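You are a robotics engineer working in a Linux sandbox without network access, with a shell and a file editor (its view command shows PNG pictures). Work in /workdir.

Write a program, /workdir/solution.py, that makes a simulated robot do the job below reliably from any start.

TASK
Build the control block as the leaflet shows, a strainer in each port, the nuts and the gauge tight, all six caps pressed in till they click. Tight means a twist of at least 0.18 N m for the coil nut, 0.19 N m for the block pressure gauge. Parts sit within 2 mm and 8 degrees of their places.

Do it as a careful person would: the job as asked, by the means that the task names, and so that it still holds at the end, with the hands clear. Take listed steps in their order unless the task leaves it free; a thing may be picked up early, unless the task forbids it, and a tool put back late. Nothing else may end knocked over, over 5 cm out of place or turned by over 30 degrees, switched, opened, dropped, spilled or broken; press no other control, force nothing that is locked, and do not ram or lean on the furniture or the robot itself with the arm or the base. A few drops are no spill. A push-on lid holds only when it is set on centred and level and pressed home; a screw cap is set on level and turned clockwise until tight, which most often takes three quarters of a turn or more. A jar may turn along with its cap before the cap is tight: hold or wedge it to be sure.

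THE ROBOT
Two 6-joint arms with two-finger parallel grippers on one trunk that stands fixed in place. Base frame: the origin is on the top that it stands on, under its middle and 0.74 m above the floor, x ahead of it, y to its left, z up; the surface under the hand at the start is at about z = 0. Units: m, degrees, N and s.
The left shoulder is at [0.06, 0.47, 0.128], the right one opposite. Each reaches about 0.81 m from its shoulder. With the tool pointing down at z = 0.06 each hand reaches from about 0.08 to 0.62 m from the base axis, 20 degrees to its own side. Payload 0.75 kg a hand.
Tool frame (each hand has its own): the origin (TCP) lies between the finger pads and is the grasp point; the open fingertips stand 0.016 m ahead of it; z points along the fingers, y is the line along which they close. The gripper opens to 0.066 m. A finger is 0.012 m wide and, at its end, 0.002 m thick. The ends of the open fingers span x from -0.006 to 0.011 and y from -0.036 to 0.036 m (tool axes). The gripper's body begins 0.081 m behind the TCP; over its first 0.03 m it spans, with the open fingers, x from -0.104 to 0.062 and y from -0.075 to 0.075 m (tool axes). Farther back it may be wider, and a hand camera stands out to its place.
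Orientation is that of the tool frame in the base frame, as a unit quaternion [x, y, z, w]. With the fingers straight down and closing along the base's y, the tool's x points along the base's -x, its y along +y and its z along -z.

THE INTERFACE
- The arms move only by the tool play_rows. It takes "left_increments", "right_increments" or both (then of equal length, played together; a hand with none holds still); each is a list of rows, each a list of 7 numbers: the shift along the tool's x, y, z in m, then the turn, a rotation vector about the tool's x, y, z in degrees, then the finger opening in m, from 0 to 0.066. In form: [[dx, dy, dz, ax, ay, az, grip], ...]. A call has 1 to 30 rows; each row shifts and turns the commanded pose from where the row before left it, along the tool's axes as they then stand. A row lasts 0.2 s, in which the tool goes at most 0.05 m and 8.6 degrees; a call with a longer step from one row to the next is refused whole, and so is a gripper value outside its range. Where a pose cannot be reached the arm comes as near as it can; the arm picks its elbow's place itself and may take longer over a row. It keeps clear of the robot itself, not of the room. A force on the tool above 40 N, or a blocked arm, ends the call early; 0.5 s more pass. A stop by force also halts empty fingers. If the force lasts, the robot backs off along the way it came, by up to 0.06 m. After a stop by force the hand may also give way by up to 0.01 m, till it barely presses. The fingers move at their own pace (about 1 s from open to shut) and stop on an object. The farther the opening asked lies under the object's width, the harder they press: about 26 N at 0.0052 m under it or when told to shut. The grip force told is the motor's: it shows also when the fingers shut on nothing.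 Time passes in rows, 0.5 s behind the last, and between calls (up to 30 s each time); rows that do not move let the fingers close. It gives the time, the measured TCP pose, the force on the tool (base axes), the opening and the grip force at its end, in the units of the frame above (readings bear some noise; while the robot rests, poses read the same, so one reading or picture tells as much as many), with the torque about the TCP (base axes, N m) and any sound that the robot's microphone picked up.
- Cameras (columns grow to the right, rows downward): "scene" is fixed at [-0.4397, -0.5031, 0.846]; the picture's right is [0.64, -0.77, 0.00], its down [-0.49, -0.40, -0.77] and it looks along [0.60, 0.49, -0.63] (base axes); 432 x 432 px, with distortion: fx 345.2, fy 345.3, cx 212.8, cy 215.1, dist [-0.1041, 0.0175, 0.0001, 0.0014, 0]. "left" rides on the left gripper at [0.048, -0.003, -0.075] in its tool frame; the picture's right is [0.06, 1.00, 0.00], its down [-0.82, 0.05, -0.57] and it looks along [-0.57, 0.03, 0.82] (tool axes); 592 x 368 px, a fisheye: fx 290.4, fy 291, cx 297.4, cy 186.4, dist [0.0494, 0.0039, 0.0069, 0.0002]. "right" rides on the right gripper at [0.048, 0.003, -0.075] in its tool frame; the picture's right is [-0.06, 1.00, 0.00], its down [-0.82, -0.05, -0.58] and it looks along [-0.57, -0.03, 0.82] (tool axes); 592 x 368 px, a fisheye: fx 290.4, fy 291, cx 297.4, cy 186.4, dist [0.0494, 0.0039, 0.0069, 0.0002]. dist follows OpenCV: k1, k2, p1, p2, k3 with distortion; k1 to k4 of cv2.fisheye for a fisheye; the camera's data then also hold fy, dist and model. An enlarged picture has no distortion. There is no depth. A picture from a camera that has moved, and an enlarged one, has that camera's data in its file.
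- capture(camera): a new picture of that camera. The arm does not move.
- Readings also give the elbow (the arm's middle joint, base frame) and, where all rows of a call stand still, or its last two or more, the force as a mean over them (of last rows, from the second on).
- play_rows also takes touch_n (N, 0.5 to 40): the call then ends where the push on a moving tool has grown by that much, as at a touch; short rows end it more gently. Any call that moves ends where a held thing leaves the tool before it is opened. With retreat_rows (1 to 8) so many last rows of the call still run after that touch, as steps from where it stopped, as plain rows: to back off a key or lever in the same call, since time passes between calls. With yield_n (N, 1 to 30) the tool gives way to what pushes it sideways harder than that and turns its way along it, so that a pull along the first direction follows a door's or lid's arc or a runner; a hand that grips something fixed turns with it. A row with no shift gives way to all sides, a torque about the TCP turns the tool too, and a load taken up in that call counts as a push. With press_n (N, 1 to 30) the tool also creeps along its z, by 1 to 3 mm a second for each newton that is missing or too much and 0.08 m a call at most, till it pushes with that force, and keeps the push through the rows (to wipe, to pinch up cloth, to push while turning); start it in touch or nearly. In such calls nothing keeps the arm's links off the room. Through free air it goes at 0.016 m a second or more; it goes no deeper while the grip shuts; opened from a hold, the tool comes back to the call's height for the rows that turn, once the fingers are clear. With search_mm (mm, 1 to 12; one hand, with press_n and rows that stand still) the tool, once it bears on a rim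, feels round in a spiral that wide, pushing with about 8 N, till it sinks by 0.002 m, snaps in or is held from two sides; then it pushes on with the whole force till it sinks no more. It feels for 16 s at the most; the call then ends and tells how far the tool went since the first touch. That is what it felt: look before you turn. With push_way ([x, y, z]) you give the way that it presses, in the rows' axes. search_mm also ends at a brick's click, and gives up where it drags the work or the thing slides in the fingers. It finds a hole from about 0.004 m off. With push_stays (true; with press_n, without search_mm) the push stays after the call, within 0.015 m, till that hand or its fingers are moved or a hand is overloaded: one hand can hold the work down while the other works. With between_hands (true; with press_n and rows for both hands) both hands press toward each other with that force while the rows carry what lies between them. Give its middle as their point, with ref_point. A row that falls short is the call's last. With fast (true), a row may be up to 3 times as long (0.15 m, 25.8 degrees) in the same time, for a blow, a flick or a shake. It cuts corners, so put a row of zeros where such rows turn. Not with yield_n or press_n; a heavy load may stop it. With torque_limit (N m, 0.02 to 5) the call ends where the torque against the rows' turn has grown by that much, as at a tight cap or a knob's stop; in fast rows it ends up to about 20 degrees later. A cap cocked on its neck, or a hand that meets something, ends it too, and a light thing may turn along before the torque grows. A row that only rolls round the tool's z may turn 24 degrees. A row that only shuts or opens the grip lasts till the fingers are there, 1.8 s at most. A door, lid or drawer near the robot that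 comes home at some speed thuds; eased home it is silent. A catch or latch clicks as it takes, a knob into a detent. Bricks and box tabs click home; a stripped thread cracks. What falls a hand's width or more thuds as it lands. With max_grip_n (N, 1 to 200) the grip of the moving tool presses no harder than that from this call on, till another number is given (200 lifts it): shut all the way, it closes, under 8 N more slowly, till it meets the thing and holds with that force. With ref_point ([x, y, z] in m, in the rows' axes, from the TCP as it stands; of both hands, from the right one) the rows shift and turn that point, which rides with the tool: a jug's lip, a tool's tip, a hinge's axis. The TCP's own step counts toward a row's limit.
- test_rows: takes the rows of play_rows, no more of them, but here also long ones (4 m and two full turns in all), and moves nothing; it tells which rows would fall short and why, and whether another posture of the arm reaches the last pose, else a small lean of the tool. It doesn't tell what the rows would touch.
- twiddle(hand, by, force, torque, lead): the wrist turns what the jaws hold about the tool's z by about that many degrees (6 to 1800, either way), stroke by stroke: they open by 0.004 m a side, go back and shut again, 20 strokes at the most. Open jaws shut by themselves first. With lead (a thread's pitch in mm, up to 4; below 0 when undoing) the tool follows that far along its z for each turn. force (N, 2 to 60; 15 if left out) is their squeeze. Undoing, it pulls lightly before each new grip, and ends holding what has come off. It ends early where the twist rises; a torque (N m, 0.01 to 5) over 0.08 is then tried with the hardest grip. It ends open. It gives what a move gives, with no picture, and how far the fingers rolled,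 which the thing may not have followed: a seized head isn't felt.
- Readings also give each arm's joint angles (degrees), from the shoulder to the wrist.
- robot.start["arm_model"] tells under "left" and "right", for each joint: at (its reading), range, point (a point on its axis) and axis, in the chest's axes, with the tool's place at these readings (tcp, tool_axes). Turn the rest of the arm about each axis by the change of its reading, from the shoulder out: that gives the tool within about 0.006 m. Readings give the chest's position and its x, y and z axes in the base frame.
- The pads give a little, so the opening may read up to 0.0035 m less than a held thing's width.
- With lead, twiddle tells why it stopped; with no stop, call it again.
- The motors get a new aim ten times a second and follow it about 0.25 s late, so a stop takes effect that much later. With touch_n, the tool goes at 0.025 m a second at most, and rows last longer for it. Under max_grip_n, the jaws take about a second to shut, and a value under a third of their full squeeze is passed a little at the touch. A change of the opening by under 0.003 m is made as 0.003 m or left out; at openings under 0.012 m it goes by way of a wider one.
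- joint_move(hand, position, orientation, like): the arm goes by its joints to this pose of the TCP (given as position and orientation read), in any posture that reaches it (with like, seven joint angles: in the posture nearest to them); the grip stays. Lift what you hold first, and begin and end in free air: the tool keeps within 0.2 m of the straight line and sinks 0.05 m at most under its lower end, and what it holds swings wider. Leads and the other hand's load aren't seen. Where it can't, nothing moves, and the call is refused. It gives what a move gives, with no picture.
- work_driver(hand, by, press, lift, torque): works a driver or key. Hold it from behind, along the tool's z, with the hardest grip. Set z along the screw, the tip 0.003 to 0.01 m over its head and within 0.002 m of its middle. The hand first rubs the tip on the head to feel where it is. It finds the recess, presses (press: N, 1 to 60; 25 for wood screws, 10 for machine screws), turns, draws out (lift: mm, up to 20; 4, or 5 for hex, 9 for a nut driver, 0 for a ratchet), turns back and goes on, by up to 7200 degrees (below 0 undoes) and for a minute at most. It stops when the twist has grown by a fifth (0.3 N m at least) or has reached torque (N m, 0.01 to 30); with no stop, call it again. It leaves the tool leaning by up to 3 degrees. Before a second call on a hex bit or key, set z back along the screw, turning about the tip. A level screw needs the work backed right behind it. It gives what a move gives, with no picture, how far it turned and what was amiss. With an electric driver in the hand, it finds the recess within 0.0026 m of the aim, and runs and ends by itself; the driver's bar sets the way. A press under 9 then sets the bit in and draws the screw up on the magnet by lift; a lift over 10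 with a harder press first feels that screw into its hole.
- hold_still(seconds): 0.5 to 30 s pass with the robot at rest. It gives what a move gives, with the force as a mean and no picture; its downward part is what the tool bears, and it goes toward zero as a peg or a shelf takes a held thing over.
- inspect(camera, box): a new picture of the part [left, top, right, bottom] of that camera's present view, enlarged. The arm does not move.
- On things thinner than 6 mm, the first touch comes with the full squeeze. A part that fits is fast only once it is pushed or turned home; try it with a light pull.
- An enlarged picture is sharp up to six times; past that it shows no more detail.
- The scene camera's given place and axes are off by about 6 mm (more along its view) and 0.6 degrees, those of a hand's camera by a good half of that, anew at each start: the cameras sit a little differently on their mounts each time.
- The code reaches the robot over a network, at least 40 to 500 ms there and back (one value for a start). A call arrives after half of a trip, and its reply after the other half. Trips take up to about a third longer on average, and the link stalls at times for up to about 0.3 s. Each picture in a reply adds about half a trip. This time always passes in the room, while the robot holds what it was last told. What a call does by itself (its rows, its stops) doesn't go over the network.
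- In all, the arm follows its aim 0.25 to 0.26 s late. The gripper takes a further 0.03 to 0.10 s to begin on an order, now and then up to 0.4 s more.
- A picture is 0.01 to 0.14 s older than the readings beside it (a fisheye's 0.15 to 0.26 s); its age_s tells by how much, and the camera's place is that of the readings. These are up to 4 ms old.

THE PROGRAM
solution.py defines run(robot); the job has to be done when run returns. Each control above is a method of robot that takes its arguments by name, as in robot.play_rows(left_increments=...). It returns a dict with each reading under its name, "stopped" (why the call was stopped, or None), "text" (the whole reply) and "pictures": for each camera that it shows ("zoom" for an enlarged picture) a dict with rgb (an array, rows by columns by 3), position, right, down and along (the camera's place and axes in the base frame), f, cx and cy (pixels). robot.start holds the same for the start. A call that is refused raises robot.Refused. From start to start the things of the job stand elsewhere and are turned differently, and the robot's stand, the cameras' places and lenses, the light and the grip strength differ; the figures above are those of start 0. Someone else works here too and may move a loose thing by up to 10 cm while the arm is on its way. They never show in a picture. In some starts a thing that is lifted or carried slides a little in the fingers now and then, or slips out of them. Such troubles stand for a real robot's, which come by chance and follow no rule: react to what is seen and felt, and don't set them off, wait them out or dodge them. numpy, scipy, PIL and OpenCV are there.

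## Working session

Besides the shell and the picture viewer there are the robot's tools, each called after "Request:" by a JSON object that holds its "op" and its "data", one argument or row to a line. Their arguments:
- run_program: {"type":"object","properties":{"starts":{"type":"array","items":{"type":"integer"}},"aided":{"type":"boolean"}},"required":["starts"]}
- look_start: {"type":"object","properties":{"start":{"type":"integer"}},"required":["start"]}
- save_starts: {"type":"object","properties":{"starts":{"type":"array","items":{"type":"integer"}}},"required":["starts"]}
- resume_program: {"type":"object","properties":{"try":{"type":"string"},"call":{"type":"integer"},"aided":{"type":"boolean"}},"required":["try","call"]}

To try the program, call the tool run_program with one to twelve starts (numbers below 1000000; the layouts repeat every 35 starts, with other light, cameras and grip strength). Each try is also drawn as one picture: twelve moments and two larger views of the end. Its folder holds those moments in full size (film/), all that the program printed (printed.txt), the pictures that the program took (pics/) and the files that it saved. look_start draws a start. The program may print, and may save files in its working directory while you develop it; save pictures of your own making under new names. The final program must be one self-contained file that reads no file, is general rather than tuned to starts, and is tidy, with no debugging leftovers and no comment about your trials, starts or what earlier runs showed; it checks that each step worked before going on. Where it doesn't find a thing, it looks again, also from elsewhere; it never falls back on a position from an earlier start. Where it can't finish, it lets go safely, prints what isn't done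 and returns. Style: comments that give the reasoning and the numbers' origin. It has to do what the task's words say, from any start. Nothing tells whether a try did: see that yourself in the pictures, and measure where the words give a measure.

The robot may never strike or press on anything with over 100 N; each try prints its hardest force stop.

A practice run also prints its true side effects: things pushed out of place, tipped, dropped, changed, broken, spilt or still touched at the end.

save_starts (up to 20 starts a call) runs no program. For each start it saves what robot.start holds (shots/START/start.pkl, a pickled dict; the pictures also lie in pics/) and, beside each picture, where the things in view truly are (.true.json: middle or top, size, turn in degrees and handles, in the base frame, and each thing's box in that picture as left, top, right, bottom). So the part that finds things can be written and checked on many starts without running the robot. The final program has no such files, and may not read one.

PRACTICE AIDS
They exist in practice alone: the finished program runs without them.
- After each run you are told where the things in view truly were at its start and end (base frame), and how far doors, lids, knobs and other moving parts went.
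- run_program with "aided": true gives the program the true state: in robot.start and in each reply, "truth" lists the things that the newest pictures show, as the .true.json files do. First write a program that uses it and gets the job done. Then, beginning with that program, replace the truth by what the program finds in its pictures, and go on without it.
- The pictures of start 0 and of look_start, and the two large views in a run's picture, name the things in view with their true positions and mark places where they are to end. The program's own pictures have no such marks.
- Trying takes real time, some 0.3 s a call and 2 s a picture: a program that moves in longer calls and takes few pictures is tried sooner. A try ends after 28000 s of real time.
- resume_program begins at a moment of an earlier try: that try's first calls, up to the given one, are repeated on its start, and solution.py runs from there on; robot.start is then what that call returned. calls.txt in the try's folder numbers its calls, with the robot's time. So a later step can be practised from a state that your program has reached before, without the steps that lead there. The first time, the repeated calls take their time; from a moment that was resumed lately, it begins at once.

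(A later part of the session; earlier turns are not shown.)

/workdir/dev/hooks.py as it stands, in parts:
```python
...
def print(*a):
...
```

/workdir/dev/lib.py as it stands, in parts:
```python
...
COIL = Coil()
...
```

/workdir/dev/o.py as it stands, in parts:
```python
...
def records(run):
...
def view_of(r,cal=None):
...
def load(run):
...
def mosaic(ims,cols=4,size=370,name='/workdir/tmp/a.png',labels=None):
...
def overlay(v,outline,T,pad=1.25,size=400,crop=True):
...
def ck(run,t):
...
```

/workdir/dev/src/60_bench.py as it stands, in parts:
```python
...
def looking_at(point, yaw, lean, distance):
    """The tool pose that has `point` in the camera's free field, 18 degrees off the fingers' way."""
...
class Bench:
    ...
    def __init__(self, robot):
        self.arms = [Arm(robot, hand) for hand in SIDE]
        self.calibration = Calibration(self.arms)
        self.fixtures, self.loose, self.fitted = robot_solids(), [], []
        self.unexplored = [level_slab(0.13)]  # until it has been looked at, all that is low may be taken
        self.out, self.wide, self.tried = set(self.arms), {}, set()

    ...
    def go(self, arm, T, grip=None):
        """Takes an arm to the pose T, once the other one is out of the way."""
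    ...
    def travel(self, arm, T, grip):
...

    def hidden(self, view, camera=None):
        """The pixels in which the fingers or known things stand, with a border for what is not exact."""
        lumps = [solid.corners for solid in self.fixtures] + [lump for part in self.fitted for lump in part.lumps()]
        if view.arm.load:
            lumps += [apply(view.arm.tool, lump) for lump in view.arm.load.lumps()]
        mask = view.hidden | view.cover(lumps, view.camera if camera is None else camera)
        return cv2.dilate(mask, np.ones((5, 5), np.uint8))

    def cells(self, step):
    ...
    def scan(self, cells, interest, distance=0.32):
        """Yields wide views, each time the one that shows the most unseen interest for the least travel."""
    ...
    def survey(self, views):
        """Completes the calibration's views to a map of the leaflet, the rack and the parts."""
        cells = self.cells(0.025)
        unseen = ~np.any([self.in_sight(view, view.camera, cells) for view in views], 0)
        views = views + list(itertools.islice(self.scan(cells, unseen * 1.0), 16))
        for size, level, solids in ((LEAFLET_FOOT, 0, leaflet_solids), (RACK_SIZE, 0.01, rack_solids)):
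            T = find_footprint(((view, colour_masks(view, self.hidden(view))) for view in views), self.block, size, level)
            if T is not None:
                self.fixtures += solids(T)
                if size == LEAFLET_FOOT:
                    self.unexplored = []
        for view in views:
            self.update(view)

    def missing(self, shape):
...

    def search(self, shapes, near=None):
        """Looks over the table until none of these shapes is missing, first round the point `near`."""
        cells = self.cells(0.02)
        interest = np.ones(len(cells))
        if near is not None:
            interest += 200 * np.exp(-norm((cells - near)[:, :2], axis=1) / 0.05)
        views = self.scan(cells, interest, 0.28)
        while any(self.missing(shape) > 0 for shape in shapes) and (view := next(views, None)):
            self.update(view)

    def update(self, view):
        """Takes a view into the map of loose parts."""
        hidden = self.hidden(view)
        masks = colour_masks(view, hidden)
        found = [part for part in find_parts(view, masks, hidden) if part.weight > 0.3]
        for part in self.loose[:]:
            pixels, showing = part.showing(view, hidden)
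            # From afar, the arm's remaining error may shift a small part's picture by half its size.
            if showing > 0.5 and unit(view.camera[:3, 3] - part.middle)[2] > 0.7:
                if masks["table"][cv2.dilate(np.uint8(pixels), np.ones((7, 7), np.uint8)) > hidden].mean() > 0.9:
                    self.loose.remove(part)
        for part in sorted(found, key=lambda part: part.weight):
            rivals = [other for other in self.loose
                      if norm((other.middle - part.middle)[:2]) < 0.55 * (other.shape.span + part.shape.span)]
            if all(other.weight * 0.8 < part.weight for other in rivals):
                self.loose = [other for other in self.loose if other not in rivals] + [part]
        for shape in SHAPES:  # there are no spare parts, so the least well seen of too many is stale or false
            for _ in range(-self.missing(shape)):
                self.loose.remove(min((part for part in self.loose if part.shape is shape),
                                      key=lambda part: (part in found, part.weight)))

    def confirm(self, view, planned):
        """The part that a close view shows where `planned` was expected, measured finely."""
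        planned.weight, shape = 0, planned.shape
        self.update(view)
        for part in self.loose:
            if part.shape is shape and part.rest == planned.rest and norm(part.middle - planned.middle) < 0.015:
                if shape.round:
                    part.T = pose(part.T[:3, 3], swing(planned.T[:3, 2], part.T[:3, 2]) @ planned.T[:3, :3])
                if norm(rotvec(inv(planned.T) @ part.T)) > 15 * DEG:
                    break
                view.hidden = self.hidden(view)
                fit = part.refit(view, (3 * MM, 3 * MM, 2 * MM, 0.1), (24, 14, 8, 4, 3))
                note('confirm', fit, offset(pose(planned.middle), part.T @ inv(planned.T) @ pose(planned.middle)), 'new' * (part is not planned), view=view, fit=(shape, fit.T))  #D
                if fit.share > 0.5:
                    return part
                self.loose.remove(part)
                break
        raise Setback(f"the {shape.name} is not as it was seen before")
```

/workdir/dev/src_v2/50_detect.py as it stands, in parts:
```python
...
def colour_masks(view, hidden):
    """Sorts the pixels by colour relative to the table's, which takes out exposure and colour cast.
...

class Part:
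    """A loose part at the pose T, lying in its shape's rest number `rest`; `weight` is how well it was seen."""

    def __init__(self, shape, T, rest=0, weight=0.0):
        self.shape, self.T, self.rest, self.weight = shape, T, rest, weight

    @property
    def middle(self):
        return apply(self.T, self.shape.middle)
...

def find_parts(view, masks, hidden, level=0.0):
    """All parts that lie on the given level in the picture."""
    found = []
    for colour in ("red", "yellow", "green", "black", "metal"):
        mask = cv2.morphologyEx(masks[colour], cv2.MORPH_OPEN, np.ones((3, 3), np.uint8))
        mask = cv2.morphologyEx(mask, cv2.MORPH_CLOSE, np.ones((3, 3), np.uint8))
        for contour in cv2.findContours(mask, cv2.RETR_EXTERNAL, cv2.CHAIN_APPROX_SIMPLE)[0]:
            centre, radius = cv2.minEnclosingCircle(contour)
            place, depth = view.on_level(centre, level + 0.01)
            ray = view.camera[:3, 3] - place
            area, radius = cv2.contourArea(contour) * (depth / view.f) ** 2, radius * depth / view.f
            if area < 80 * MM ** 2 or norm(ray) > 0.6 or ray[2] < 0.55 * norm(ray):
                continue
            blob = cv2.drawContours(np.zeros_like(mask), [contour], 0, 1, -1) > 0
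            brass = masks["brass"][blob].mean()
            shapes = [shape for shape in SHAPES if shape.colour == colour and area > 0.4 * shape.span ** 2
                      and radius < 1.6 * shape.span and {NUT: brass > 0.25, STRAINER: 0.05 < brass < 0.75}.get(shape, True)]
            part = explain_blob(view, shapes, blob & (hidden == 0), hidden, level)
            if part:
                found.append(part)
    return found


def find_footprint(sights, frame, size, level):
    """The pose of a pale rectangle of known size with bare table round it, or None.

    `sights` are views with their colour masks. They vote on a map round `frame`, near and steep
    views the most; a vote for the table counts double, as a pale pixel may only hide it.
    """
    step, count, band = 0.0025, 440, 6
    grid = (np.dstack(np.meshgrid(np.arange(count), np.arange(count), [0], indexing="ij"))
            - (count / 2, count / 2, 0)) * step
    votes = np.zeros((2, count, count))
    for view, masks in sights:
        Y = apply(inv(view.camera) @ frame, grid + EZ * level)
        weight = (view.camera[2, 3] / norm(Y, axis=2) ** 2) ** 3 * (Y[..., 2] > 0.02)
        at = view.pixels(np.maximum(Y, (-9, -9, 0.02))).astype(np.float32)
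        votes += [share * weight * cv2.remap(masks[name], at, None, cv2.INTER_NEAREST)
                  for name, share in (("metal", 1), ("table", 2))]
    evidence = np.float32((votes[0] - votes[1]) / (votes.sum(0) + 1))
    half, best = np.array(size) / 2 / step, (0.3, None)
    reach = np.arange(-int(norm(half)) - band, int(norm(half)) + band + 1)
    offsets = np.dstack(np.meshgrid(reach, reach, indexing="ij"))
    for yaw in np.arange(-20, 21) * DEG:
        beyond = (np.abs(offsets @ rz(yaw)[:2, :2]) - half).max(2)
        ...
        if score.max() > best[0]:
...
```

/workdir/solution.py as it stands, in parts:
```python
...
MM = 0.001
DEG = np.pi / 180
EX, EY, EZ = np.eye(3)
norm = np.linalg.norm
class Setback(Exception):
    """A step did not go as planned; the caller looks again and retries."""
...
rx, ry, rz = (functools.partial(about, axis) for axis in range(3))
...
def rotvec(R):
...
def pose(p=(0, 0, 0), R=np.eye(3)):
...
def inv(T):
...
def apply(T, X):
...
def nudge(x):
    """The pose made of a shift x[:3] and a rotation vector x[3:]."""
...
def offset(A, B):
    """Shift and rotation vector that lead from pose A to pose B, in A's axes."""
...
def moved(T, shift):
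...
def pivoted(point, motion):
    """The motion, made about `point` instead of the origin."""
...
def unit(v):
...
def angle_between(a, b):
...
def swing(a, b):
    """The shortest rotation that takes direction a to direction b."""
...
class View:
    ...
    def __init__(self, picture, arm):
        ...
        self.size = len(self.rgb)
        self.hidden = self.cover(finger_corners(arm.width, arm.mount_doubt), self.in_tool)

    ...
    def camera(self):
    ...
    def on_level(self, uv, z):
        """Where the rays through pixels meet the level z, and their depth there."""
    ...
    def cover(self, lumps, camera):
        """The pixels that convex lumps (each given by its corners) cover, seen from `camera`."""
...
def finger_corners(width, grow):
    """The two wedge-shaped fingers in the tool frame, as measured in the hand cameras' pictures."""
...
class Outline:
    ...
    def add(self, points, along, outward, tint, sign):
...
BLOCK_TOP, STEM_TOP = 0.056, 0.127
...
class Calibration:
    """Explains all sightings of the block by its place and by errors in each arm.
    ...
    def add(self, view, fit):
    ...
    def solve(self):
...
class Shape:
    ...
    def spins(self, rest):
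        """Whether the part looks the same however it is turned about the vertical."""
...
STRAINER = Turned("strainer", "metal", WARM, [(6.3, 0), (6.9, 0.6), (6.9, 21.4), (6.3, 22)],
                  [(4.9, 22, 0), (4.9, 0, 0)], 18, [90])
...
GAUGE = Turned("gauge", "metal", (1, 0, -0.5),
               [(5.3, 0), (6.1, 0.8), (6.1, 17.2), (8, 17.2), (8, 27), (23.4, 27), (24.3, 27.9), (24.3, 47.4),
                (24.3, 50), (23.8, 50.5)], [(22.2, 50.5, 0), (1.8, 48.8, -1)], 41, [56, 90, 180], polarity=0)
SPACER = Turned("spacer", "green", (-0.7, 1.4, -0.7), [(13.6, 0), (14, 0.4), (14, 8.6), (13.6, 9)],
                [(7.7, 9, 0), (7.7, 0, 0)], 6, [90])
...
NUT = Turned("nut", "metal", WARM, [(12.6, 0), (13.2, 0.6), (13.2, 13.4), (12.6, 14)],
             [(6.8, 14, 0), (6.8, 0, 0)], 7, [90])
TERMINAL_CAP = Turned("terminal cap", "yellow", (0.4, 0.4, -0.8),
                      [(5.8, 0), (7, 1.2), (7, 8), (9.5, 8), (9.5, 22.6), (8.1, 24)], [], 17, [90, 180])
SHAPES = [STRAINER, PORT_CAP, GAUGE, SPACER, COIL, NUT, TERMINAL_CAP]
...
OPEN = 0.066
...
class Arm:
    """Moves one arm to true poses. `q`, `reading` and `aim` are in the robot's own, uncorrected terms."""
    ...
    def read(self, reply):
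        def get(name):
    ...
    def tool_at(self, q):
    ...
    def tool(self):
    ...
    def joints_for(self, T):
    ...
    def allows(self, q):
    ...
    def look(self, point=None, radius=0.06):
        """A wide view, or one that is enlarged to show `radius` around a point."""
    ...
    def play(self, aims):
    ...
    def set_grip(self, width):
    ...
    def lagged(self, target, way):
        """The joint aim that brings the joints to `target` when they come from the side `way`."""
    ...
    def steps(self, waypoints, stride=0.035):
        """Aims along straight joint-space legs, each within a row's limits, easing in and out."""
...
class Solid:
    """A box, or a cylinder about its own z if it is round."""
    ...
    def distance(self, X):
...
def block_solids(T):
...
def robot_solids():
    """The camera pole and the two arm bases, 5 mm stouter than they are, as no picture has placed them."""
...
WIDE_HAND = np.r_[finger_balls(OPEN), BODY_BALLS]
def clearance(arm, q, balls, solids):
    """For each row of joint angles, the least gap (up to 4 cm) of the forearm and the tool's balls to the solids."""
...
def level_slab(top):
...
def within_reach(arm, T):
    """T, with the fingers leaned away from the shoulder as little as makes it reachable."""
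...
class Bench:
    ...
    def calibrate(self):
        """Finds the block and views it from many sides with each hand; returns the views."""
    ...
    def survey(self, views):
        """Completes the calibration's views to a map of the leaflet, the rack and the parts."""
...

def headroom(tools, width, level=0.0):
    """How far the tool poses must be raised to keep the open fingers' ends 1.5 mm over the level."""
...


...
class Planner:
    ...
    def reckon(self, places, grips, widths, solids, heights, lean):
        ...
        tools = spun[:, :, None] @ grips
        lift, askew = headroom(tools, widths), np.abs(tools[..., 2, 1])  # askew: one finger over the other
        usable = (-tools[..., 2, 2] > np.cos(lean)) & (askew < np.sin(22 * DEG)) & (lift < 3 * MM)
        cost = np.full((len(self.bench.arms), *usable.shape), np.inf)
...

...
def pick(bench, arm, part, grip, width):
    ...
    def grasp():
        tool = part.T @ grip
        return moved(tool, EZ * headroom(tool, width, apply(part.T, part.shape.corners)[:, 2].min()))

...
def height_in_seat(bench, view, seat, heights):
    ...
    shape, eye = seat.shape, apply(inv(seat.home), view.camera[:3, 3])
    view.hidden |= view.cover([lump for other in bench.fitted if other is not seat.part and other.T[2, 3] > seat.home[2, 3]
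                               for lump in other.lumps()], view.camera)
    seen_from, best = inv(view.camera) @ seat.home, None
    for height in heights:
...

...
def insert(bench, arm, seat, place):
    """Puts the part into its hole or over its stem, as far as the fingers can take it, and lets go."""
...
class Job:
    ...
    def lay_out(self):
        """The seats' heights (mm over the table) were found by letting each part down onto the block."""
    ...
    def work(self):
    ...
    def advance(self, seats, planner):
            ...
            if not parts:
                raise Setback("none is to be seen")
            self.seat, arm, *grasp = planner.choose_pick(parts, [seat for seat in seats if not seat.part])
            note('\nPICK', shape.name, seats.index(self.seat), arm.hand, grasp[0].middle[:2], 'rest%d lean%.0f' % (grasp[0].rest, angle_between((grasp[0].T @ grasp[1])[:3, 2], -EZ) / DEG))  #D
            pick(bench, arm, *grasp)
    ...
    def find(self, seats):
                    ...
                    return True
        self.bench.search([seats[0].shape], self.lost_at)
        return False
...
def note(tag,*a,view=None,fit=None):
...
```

View /workdir/tmp/a.png

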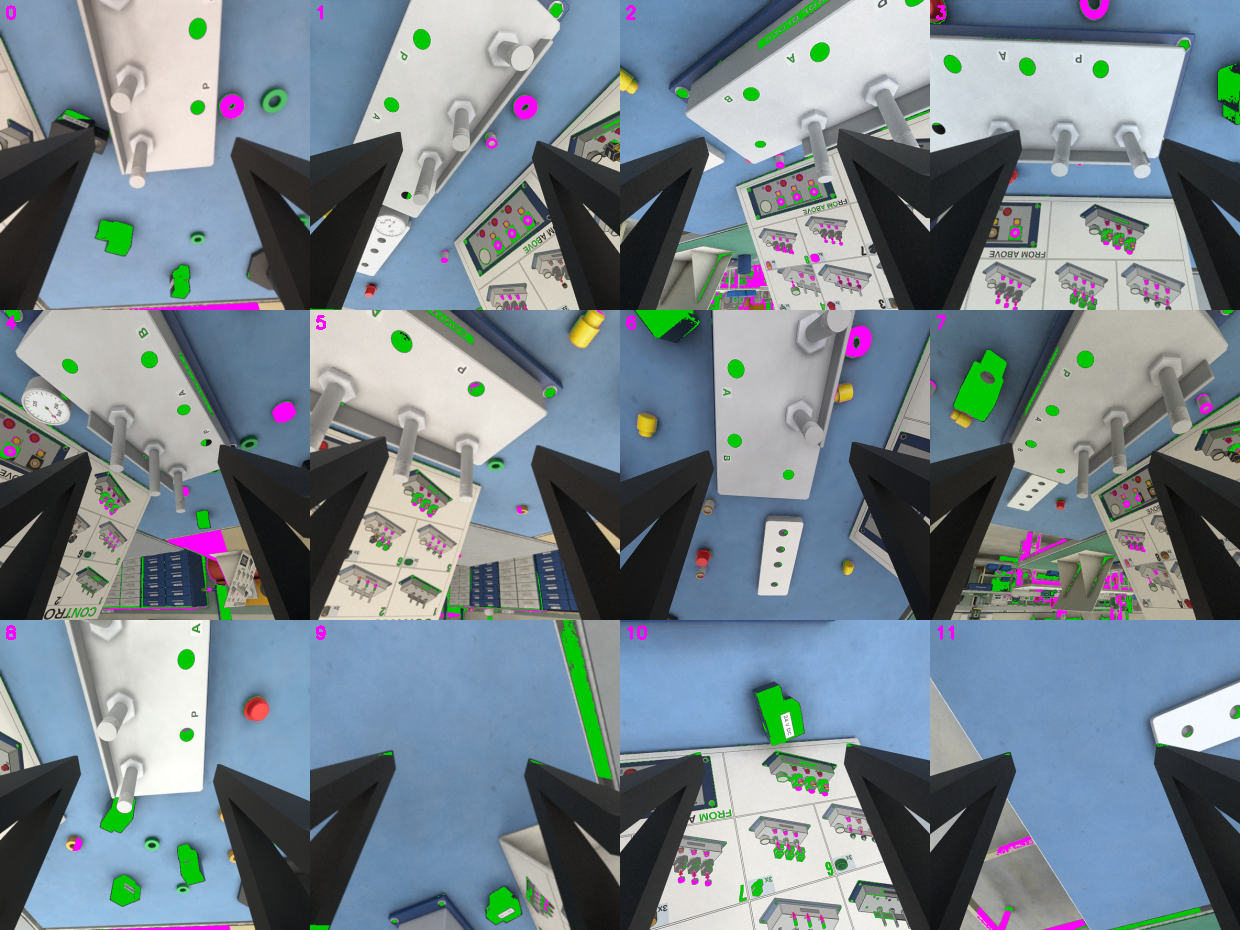

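```bash
cd /workdir && cat > tmp/p2.py <<'E'
import sys; sys.path.insert(0,'dev'); from ed import sub
s=open('dev/src/50_detect.py').read()
i,j=s.index('class Part:'),s.index('def find_parts')
s=s[:i]+'''PERCHED = -1  # the rest of a part that lies on something or against it, at any angle


class Part:
    """A loose part at the pose T, lying in its shape's rest number `rest`; `weight` is how well it was seen."""

    def __init__(self, shape, T, rest=0, weight=0.0):
        self.shape, self.T, self.rest, self.weight = shape, T, rest, weight

    @property
    def middle(self):
        return apply(self.T, self.shape.middle)

    def lumps(self):
        return [apply(self.T, lump) for lump in self.shape.lumps]

    def solids(self):
        return [Solid(self.T, lump.min(0), lump.max(0), self.shape.round) for lump in self.shape.lumps]

    def refit(self, view, sideways, upward, angle, reaches):
        """Fits the part's pose to the picture, with these doubts; only a perched part may tilt."""
        seen_from, T, middle = inv(view.camera), self.T, self.middle
        tilt = angle if self.rest == PERCHED else 1e-4
        fit = self.shape.fit(view, lambda x: seen_from @ pivoted(middle, nudge(x)) @ T,
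                             (sideways, sideways, upward, tilt, tilt, angle), reaches)
        self.T = view.camera @ fit.T
        return fit

    def showing(self, view, hidden):
        """The pixels of the part's silhouette that are not hidden, and their share of the whole."""
        silhouette = view.cover(self.lumps(), view.camera) > 0
        Y = apply(inv(view.camera) @ self.T, self.shape.corners)
        if Y[:, 2].min() < 0.01 or not silhouette.any():
            return silhouette, 0.0
        uv = np.float32(view.pixels(Y))
        framed, whole = (cv2.contourArea(cv2.convexHull(corners)) for corners in (uv.clip(0, view.size - 1), uv))
        pixels = silhouette & (hidden == 0)
        return pixels, framed / whole * pixels.sum() / silhouette.sum()


class Blob:
    """A patch of one colour in a picture, which may go on behind the pixels `hidden`."""

    def __init__(self, view, contour, hidden):
        self.view, self.hidden = view, hidden
        self.pixels = cv2.drawContours(np.zeros_like(hidden), [contour], 0, 1, -1) > hidden
        self.centre = np.array(cv2.minEnclosingCircle(contour)[0])

    def slide(self, parts):
        """Moves each part on its own level to where its silhouette covers the blob best; returns the overlaps."""
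        view, shape, seen_from, overlaps = self.view, parts[0].shape, inv(self.view.camera), []
        zoom = 16 * view.on_level(self.centre, parts[0].middle[2])[1] / (shape.span * view.f)
        window = np.c_[np.eye(2) * zoom, 40 - zoom * self.centre]  # the part fills about 32 px of 80
        inside, unknown = (cv2.warpAffine(np.float32(mask), window, (80, 80), borderValue=border)
                           for mask, border in ((self.pixels, 0), (self.hidden, 1)))
        outside = np.maximum(1 - inside - unknown, 0)
        for part in parts:
            middle, stamp = part.middle, np.zeros((56, 56), np.uint8)
            T = seen_from @ moved(part.T, view.on_level(self.centre, middle[2])[0] - middle)
            for lump in shape.lumps:
                uv = (view.pixels(apply(T, lump)) - self.centre) * zoom + 28
                cv2.fillConvexPoly(stamp, cv2.convexHull(np.round(uv * 8).astype(np.int32)), 255, cv2.LINE_8, 3)
            stamp = cv2.blur(stamp, (3, 3)).astype(np.float32) ** 2 / 255 ** 2  # takes off the drawn border
            hit, miss = (cv2.matchTemplate(mask, stamp, cv2.TM_CCORR) for mask in (inside, outside))
            _, best, _, at = cv2.minMaxLoc(hit / (inside.sum() + miss + 1e-6))
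            part.T = moved(part.T, view.on_level(self.centre + (np.array(at) - 12) / zoom, middle[2])[0] - middle)
            overlaps.append(best)
        return np.array(overlaps)

    def refit(self, part, upward):
        """Fits the part to the edges; returns that fit, a score of edges and overlap, and how much shows."""
        reach = max(4, 0.16 * part.shape.span * self.view.f / norm(part.middle - self.view.camera[:3, 3]))
        fit = part.refit(self.view, 4 * MM, upward, 0.2, np.geomspace(reach, 3, 4))
        pixels, showing = part.showing(self.view, self.hidden)
        return fit, (pixels & self.pixels).sum() / ((pixels | self.pixels).sum() + 1) * (0.5 + 0.5 * fit.score), showing


def promising(parts, overlaps, most):
    """The numbers of the guesses that overlap best, without those that lie much as a better one does."""
    chosen = []
    for n in np.argsort(-overlaps):
        if overlaps[n] < max(0.55, overlaps.max() - 0.1) or len(chosen) == most:
            break
        if all(norm(rotvec(inv(parts[k].T) @ parts[n].T)) > 45 * DEG for k in chosen):
            chosen.append(n)
    return chosen


def explain_blob(blob, shapes):
    """The part at rest on the table that explains the blob best by silhouette and edges, or None."""
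    best, best_score = None, 0.5
    for shape in shapes:
        parts = [Part(shape, pose(R=rz(yaw)) @ lying, rest) for rest, lying in enumerate(shape.rests)
                 for yaw in np.arange(1 if shape.spins(rest) else 18) * 20 * DEG]
        for n in promising(parts, blob.slide(parts), 5):
            fit, score, showing = blob.refit(parts[n], 0.01 * MM)
            score += 0.03 * (parts[n].rest == 0)
            if score > best_score and fit.share > 0.45:
                # A half-hidden part is easily taken for another one, or for lying another way.
                parts[n].weight = (score * showing) ** 3 / norm(parts[n].middle - blob.view.camera[:3, 3])
                best, best_score = parts[n] if showing > 0.6 else None, score
    return best


def crossing(eyes, points):
    """The point nearest to the lines from each eye through its point."""
    across = [np.eye(3) - np.outer(ray, ray) for ray in unit(np.subtract(points, eyes))]
    return np.linalg.solve(sum(across) + 0.01 * np.eye(3),
                           sum(A @ eye for A, eye in zip(across, eyes)) + 0.01 * np.mean(points, 0))


def explain_perched(blobs, shape, level):
    """The part, at any angle and near the given level, that explains its blobs in several pictures; or None."""
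    eyes = [blob.view.camera[:3, 3] for blob in blobs]
    middle = crossing(eyes, [blob.view.on_level(blob.centre, level)[0] for blob in blobs])
    turns = [rz(yaw) @ ry(tilt) @ rz(spin) for tilt in np.arange(13) * 15 * DEG
             for yaw in np.linspace(0, 2 * np.pi, 1 + int(20 * np.sin(tilt)), endpoint=False)
             for spin in np.arange(1 if shape.round else 16) * 22.5 * DEG]
    guesses = [[Part(shape, pose(middle - R @ shape.middle, R), PERCHED) for R in turns] for _ in blobs]
    overlaps = np.mean([blob.slide(parts) for blob, parts in zip(blobs, guesses)], 0)
    best = None
    for n in promising(guesses[0], overlaps, 8):
        part = guesses[0][n]
        part.T = moved(part.T, crossing(eyes, [parts[n].middle for parts in guesses]) - part.middle)
        scores = [blob.refit(part, 2 * MM)[1] for blob in blobs * 2]
        part.weight = np.mean(scores[len(blobs):])
        if part.weight > (best.weight if best else 0.45):
            best = part
    note('perched', middle, '%.2f' % overlaps.max(), best and best.middle, best and '%.2f' % best.weight)  #D
    return best


'''+s[j:]
i,j=s.index('def find_parts'),s.index('def find_footprint')
s=s[:i]+'''def contours_of(mask, gaps=3, specks=3):
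    """The outlines of a mask's patches, once gaps and specks of these sizes (px) are gone."""
    for operation, size in ((cv2.MORPH_OPEN, 1 + (specks > 2) * 2), (cv2.MORPH_CLOSE, gaps), (cv2.MORPH_OPEN, specks)):
        mask = cv2.morphologyEx(mask, operation, np.ones((int(size) | 1,) * 2, np.uint8))
    return cv2.findContours(mask, cv2.RETR_EXTERNAL, cv2.CHAIN_APPROX_SIMPLE)[0]


def find_parts(view, masks, hidden):
    """All parts that rest on the table in the picture."""
    found = []
    for colour in ("red", "yellow", "green", "black", "metal"):
        for contour in contours_of(masks[colour]):
            centre, radius = cv2.minEnclosingCircle(contour)
            place, depth = view.on_level(centre, 0.01)
            ray = view.camera[:3, 3] - place
            area, radius = cv2.contourArea(contour) * (depth / view.f) ** 2, radius * depth / view.f
            if area < 80 * MM ** 2 or norm(ray) > 0.6 or ray[2] < 0.55 * norm(ray):
                continue
            blob = Blob(view, contour, hidden)
            brass = masks["brass"][blob.pixels].sum() / (blob.pixels.sum() + 1)
            shapes = [shape for shape in SHAPES if shape.colour == colour and area > 0.4 * shape.span ** 2
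                      and radius < 1.6 * shape.span and {NUT: brass > 0.25, STRAINER: 0.05 < brass < 0.75}.get(shape, True)]
            part = explain_blob(blob, shapes)
            if part:
                found.append(part)
    return found


def stray_blobs(view, shape, hidden, distance):
    """Patches of the shape's own colour, even against the grey block, that are large enough at this distance."""
    mask = colour_masks(view, hidden)["brass" if shape in (NUT, STRAINER) else shape.colour]
    span = shape.span * view.f / distance
    if shape is STRAINER:  # only its two rims are brass
        contours = [cv2.convexHull(contour) for contour in contours_of(mask, 1.5 * span, 1)]
    else:
        contours = contours_of(mask, 0.2 * span, 0.25 * span)
    return [Blob(view, contour, hidden) for contour in contours if 0.25 < cv2.contourArea(contour) / span ** 2 < 8]


'''+s[j:]
open('dev/src/50_detect.py','w').write(s)

sub('60','''    def hidden(self, view, camera=None):
        """The pixels in which the fingers or known things stand, with a border for what is not exact."""
        lumps = [solid.corners for solid in self.fixtures] + [lump for part in self.fitted for lump in part.lumps()]
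        if view.arm.load:
            lumps += [apply(view.arm.tool, lump) for lump in view.arm.load.lumps()]
        mask = view.hidden | view.cover(lumps, view.camera if camera is None else camera)
        return cv2.dilate(mask, np.ones((5, 5), np.uint8))
''','''    def hidden(self, view, camera=None, fixtures=None):
        """The pixels in which the fingers or known things stand, with a border for what is not exact."""
        lumps = [solid.corners for solid in self.fixtures] if fixtures is None else fixtures
        lumps += [lump for part in self.fitted for lump in part.lumps()]
        if view.arm.load:
            lumps += [apply(view.arm.tool, lump) for lump in view.arm.load.lumps()]
        mask = view.fingers | view.cover(lumps, view.camera if camera is None else camera)
        return cv2.dilate(mask, np.ones((5, 5), np.uint8))

    def hiding(self, view, shape, point, but=None):
        """The pixels in which something may hide a part at `point`, or be taken for it."""
        if shape is GAUGE:  # it is as pale as the block
            return self.hidden(view)
        lumps = [np.maximum(solid.corners, (-9, -9, point[2])) for solid in block_solids(self.block) + robot_solids()
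                 if solid.high[2] > point[2]]
        return self.hidden(view, None, lumps + [lump for part in self.loose if part is not but for lump in part.lumps()])
''')
sub('20','self.hidden = self.cover(finger_corners(arm.width, arm.mount_doubt), self.in_tool)','self.hidden = self.fingers = self.cover(finger_corners(arm.width, arm.mount_doubt), self.in_tool)')
sub('80','''    view.hidden |= view.cover([lump for other in bench.fitted if other is not seat.part and other.T[2, 3] > seat.home[2, 3]
                               for lump in other.lumps()], view.camera)
''','''    higher = [other for other in bench.fitted if other is not seat.part and other.T[2, 3] > seat.home[2, 3]]
    view.hidden = view.fingers | view.cover([lump for other in higher for lump in other.lumps()], view.camera)
''')
s=open('dev/src/60_bench.py').read()
i,j=s.index('    def search(self'),s.index('    def update(self')
s=s[:i]+'''    def orbit(self, point, distance):
        """Yields views of a point from sides that differ, with a clear line of sight and little travel."""
        options, solids, rays = [], self.solids(), []
        for arm, yaw, lean in itertools.product(self.arms, np.arange(12) * 30 * DEG, (10 * DEG, -10 * DEG)):
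            T = within_reach(arm, looking_at(point, yaw + len(self.tried), lean, distance))
            q, ray = arm.joints_for(T), unit(apply(T, arm.lens[:3, 3]) - point)
            if arm.allows(q) and clearance(arm, q[None], WIDE_HAND, solids) > 0.02 and apply(inv(T), point)[0] < 0.03:
                line = point + np.linspace(0.025, 0.15, 12)[:, None] * ray
                options.append((arm, T, q, ray, min(0.02, *(solid.distance(line).min() for solid in solids))))
        while options:
            gains = [min([0.7] + [angle_between(ray, other) for other in rays]) + 30 * gap
                     - 0.25 * (arm not in self.out) - 0.03 * np.abs(q - arm.q).max() for arm, _, q, ray, gap in options]
            arm, T, q, ray, _ = options.pop(int(np.argmax(gains)))
            self.tried.add(q.tobytes())
            try:
                self.go(arm, T, OPEN)
            except Setback:
                continue
            rays.append(ray)
            yield arm.look(point, distance / 2.5)

    def search(self, shape, near=None):
        """Looks for missing parts of a shape: round the point `near`, on the block, then all over the table."""
        cells = self.cells(0.02)
        interest = np.ones(len(cells))
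        if near is not None:
            interest += 200 * np.exp(-norm((cells - near)[:, :2], axis=1) / 0.05)
        table, studied = self.scan(cells, interest, 0.28), []
        block = (view for y in (0.085, -0.085, 0)
                 for view in itertools.islice(self.orbit(apply(self.block, (0, y, BLOCK_TOP)), 0.24), 2))
        for view in itertools.chain(itertools.islice(table, 3), block, table):
            self.update(view)
            for point in self.strays(view, shape, cells):
                if self.missing(shape) > 0 and all(norm(point - other) > 0.025 for other in studied):
                    studied.append(point)
                    self.study(shape, point)
            if self.missing(shape) <= 0:
                return

    def strays(self, view, shape, cells):
        """Places within reach where the picture shows the shape's colour and no known thing explains it."""
        hidden = self.hiding(view, shape, EZ) | view.cover([solid.corners for solid in self.leaflet + robot_solids()], view.camera)
        eye, points = view.camera[:3, 3], []
        for blob in stray_blobs(view, shape, hidden, eye[2]):
            line = np.linspace(eye, view.on_level(blob.centre, 0)[0], 100)
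            gaps = np.min([solid.distance(line) for solid in self.fixtures + [level_slab(0)]], 0)
            point = line[np.argmax(gaps < 0.4 * shape.span)]
            if norm((cells - point)[:, :2], axis=1).min() < 0.08 and unit(eye - point)[2] > 0.6:
                points.append(point)
        return points

    def study(self, shape, point):
        """Looks at a place from three sides, and takes what lies there into the map if it has that shape."""
        note('study', shape.name, point)  #D
        blobs = []
        for view in itertools.islice(self.orbit(point, 0.19), 4):
            self.update(view)
            if self.missing(shape) <= 0:
                return
            view.hidden, seen = self.hiding(view, shape, point), apply(inv(view.camera), point)
            off = {blob: norm(blob.centre - view.pixels(seen)) * seen[2] / view.f
                   for blob in stray_blobs(view, shape, view.hidden, seen[2])}
            blobs += sorted((blob for blob in off if off[blob] < shape.span + 0.015), key=off.get)[:1]
            if len(blobs) == 3:
                break
        part = len(blobs) > 1 and explain_perched(blobs, shape, point[2])
        if part:
            self.loose.append(part)

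'''+s[j:]
i=s.index('    def confirm(self')
s=s[:i]+'''    def confirm(self, view, planned):
        """The part that a close view shows where `planned` was expected, measured finely."""
        planned.weight, shape = 0, planned.shape
        if planned.rest != PERCHED:
            self.update(view)
        for part in self.loose:
            if part.shape is shape and part.rest == planned.rest and norm(part.middle - planned.middle) < 0.015:
                if shape.round:
                    part.T = pose(part.T[:3, 3], swing(planned.T[:3, 2], part.T[:3, 2]) @ planned.T[:3, :3])
                if norm(rotvec(inv(planned.T) @ part.T)) > 15 * DEG:
                    break
                view.hidden = self.hiding(view, shape, part.middle, part)
                before = part.T  #D
                fit = part.refit(view, 3 * MM, 2 * MM, 0.1, (24, 14, 8, 4, 3))
                note('confirm', fit, offset(pose(part.middle), part.T @ inv(before if part is planned else planned.T) @ pose(part.middle)), 'new' * (part is not planned), view=view, fit=(shape, fit.T))  #D
                if fit.share > 0.5:
                    return part
                self.loose.remove(part)
                break
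        raise Setback(f"the {shape.name} is not as it was seen before")
'''
s=s.replace('''self.unexplored = []
''','''self.leaflet, self.unexplored = solids(T), []
''').replace('self.fixtures, self.loose, self.fitted = robot_solids(), [], []','self.fixtures, self.leaflet, self.loose, self.fitted = robot_solids(), [], [], []')
open('dev/src/60_bench.py','w').write(s)
sub('90','self.bench.search([seats[0].shape], self.lost_at)','self.bench.search(seats[0].shape, self.lost_at)')
sub('90','''                raise Setback("none is to be seen")
''','''                raise Setback("none is to be seen")
            parts = [part for part in parts if part.rest == PERCHED] or parts  # it may lie in the others' way
''')
sub('70','''def headroom(tools, width, level=0.0):''','''def headroom(tools, width, level):''')
sub('70','''        lift, askew = headroom(tools, widths), np.abs(tools[..., 2, 1])  # askew: one finger over the other
''','''        lift = headroom(tools, widths, np.array([underside(self.shape, T) for T in places])[:, None, None])
        askew = np.abs(tools[..., 2, 1])  # one finger over the other
''')
sub('70','''def headroom(''','''def underside(shape, T):
    """The level on which a part at the pose T rests: the table's or the block's top, if it is near one."""
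    low = apply(T, shape.corners)[:, 2].min()
    return max([low] + [level for level in (0, BLOCK_TOP + Calibration.FOOT) if abs(low - level) < 3 * MM])


def headroom(''')
sub('80','apply(part.T, part.shape.corners)[:, 2].min()))','underside(part.shape, part.T)))')
E
python3 tmp/p2.py && python3 dev/build.py d && python3 dev/lint.py solution.py
```

```text
(no output)
```

```bash
cd /workdir && cat > tmp/a8.py <<'E'
import sys; sys.path.insert(0,'dev')
from o import *
for s in (0,2,5,9):
    job=ck(f'023_start{s}',400); t0=[l for l in open(f'runs/023_start{s}/log.txt') if 'ck0 ' in l][0]; t0=float(t0.split('t=')[1].split()[0]); job=ck(f'023_start{s}',t0+.1); b=job.bench
    old=b.loose; b.loose=[]; b.leaflet=b.fixtures[-2:-1]; t=time.time()
    for r in records(f'023_start{s}'):
        if r['time']>t0: break
        b.update(view_of(r,{'arms':{a.hand:(a.offsets,a.mount,a.base) for a in b.arms}}))
    print(s,len(old),len(b.loose),'%.0fs'%(time.time()-t),[round(min([norm(p.middle-o.middle) for p in b.loose if p.shape is o.shape and p.rest==o.rest]+[1])*1e3,1) for o in old])
job=ck('023_start9',946); b=job.bench; b.leaflet=b.fixtures[-2:-1]; cells=b.cells(.02); blobs=[]
P=np.array([.469,.064,.018])
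for r in [r for r in records('023_start9') if 940<r['time']<1210]:
    v=view_of(r); S=b.strays(v,COIL,cells)
    if S: print(int(r['time']),[(p*1e3).round() for p in S])
    if any(norm(p-P)<.04 for p in S) and len(blobs)<3:
        v.hidden=b.hiding(v,COIL,P); Y=apply(inv(v.camera),P); blobs.append(min(stray_blobs(v,COIL,v.hidden,Y[2]),key=lambda k:norm(k.centre-v.pixels(Y))))
lib.note=lambda *a,**k:print(*a)
t=time.time(); p=explain_perched(blobs,COIL,.018); print(time.time()-t,p.T)
mosaic([overlay(k.view,COIL.outline,inv(k.view.camera)@p.T) for k in blobs],3,300)
E
python3 dev/build.py; python3 tmp/a8.py | cut -c1-200 | sed 's/np.float64//g'
```

```text
0 19 19 16s [(0.0), (0.0), (0.0), (0.0), (0.0), (1.8), (0.0), (0.0), (0.0), (0.0), (0.1), 
2 19 19 17s [(0.2), (0.0), (0.0), (1.6), (0.0), (0.0), (0.0), (0.0), (0.0), (0.0), (0.0), 
5 19 19 14s [(0.0), (0.0), (0.0), (0.0), (0.0), (0.0), (0.0), (0.0), (0.0), (0.0), (0.0), 
9 19 19 18s [(0.0), (0.0), (0.0), (0.0), (0.9), (0.0), (0.0), (0.0), (0.0), (0.0), (0.0), 
947 [array([463.,  61.,  14.])]
962 [array([452., 592.,  14.])]
1008 [array([457.,  63.,  15.])]
1014 [array([463.,  50.,  17.])]
1077 [array([460.,  66.,  16.])]
1082 [array([458.,  61.,  17.])]
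1101 [array([462.,  64.,  15.])]
1118 [array([224., 592.,  14.])]
1123 [array([474.,  86.,  17.])]
1132 [array([ 87., 600.,  14.]), array([212., 593.,  14.])]
1156 [array([460.,  67.,  16.])]
1170 [array([469.,  80.,  17.]), array([460.,  52.,  17.])]
1200 [array([463.,  62.,  14.])]
1205 [array([528., 594.,  14.])]
perched [0.47 0.06 0.01] 0.75 [0.47 0.06 0.02] 0.63
8.68661904335022 [[ 0.97  0.01 -0.23  0.48]
 [ 0.23 -0.01  0.97  0.05]
 [ 0.01 -1.   -0.01  0.02]
 [ 0.    0.    0.    1.  ]]
```

View /workdir/tmp/a.png

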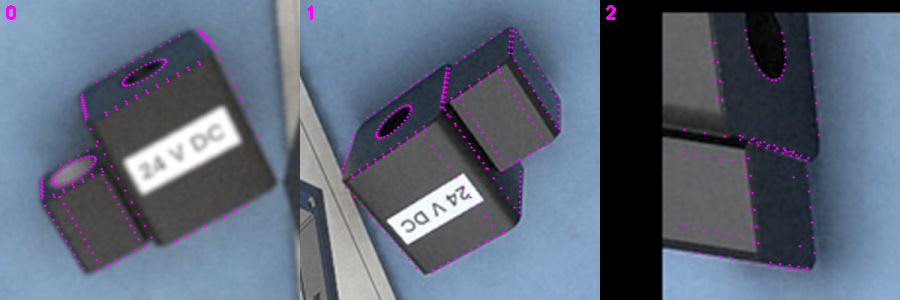

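```bash
cd /workdir && python3 - <<'E'
import sys; sys.path.insert(0,'dev'); from ed import sub
sub('50','''    return [Blob(view, contour, hidden) for contour in contours if 0.25 < cv2.contourArea(contour) / span ** 2 < 8]''','''    return [Blob(view, contour, hidden) for contour in contours
            if cv2.contourArea(contour) > 0.25 * span ** 2 and cv2.minEnclosingCircle(contour)[1] < 1.6 * span]''')
E
cat > dev/x_drop.py <<'E'
DROP=dict(rng=None,n={},limit=1)
_follow=Arm.follow
def _follow2(self,waypoints):
    if DROP['rng'] is None: DROP['rng']=np.random.default_rng(int(abs(self.offsets[3])*1e7))
    rng=DROP['rng']; name=self.load and self.load.shape.name; goal=self.tool_at(waypoints[-1])[:3,3]
    if name and name!='gauge' and goal[2]>.07 and DROP['n'].get(name,0)<2 and rng.random()<.6:
        DROP['n'][name]=DROP['n'].get(name,0)+1
        path=[self.q,*waypoints]; aims=self.steps([self.lagged(b,np.clip((b-a)/DEG,-1,1)) for a,b in zip(path,path[1:])])
        ok=[i for i,a in enumerate(aims) if norm((a[:3,3]-aims[-1][:3,3])[:2])<.16]
        k=rng.choice(ok); self.play(aims[:k+1]); self.set_grip(min(OPEN,self.width+.014)); self.play([self.aim]*3)
        note('\nDROP',name,self.tool[:3,3]); self.grip=0
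        raise Setback('dropped on purpose')
    return _follow(self,waypoints)
Arm.follow=_follow2
def experiment(job):
    job.PATIENCE=5; job.bench.survey(job.bench.calibrate()); job.lay_out(); all_seats=job.seats
    for shape,seats in all_seats.items():
        try:
            job.work()
            break
        except Setback as e:
            shape=next(sh for sh,S in all_seats.items() if not all(s.done for s in S)); print(f'SKIP {shape.name}: {e}')
            for arm in job.bench.arms:
                if arm.load: arm.set_grip(OPEN); arm.load=None
            for n,s in enumerate(all_seats[shape]):
                if not s.done:
                    s.done=True
                    for later in {SPACER:(COIL,NUT,TERMINAL_CAP),COIL:(NUT,TERMINAL_CAP)}.get(shape,()): all_seats[later][n].done=True
E
python3 dev/build.py d "" dev/x_drop.py && python3 dev/lint.py solution.py
```

```text
(no output)
```

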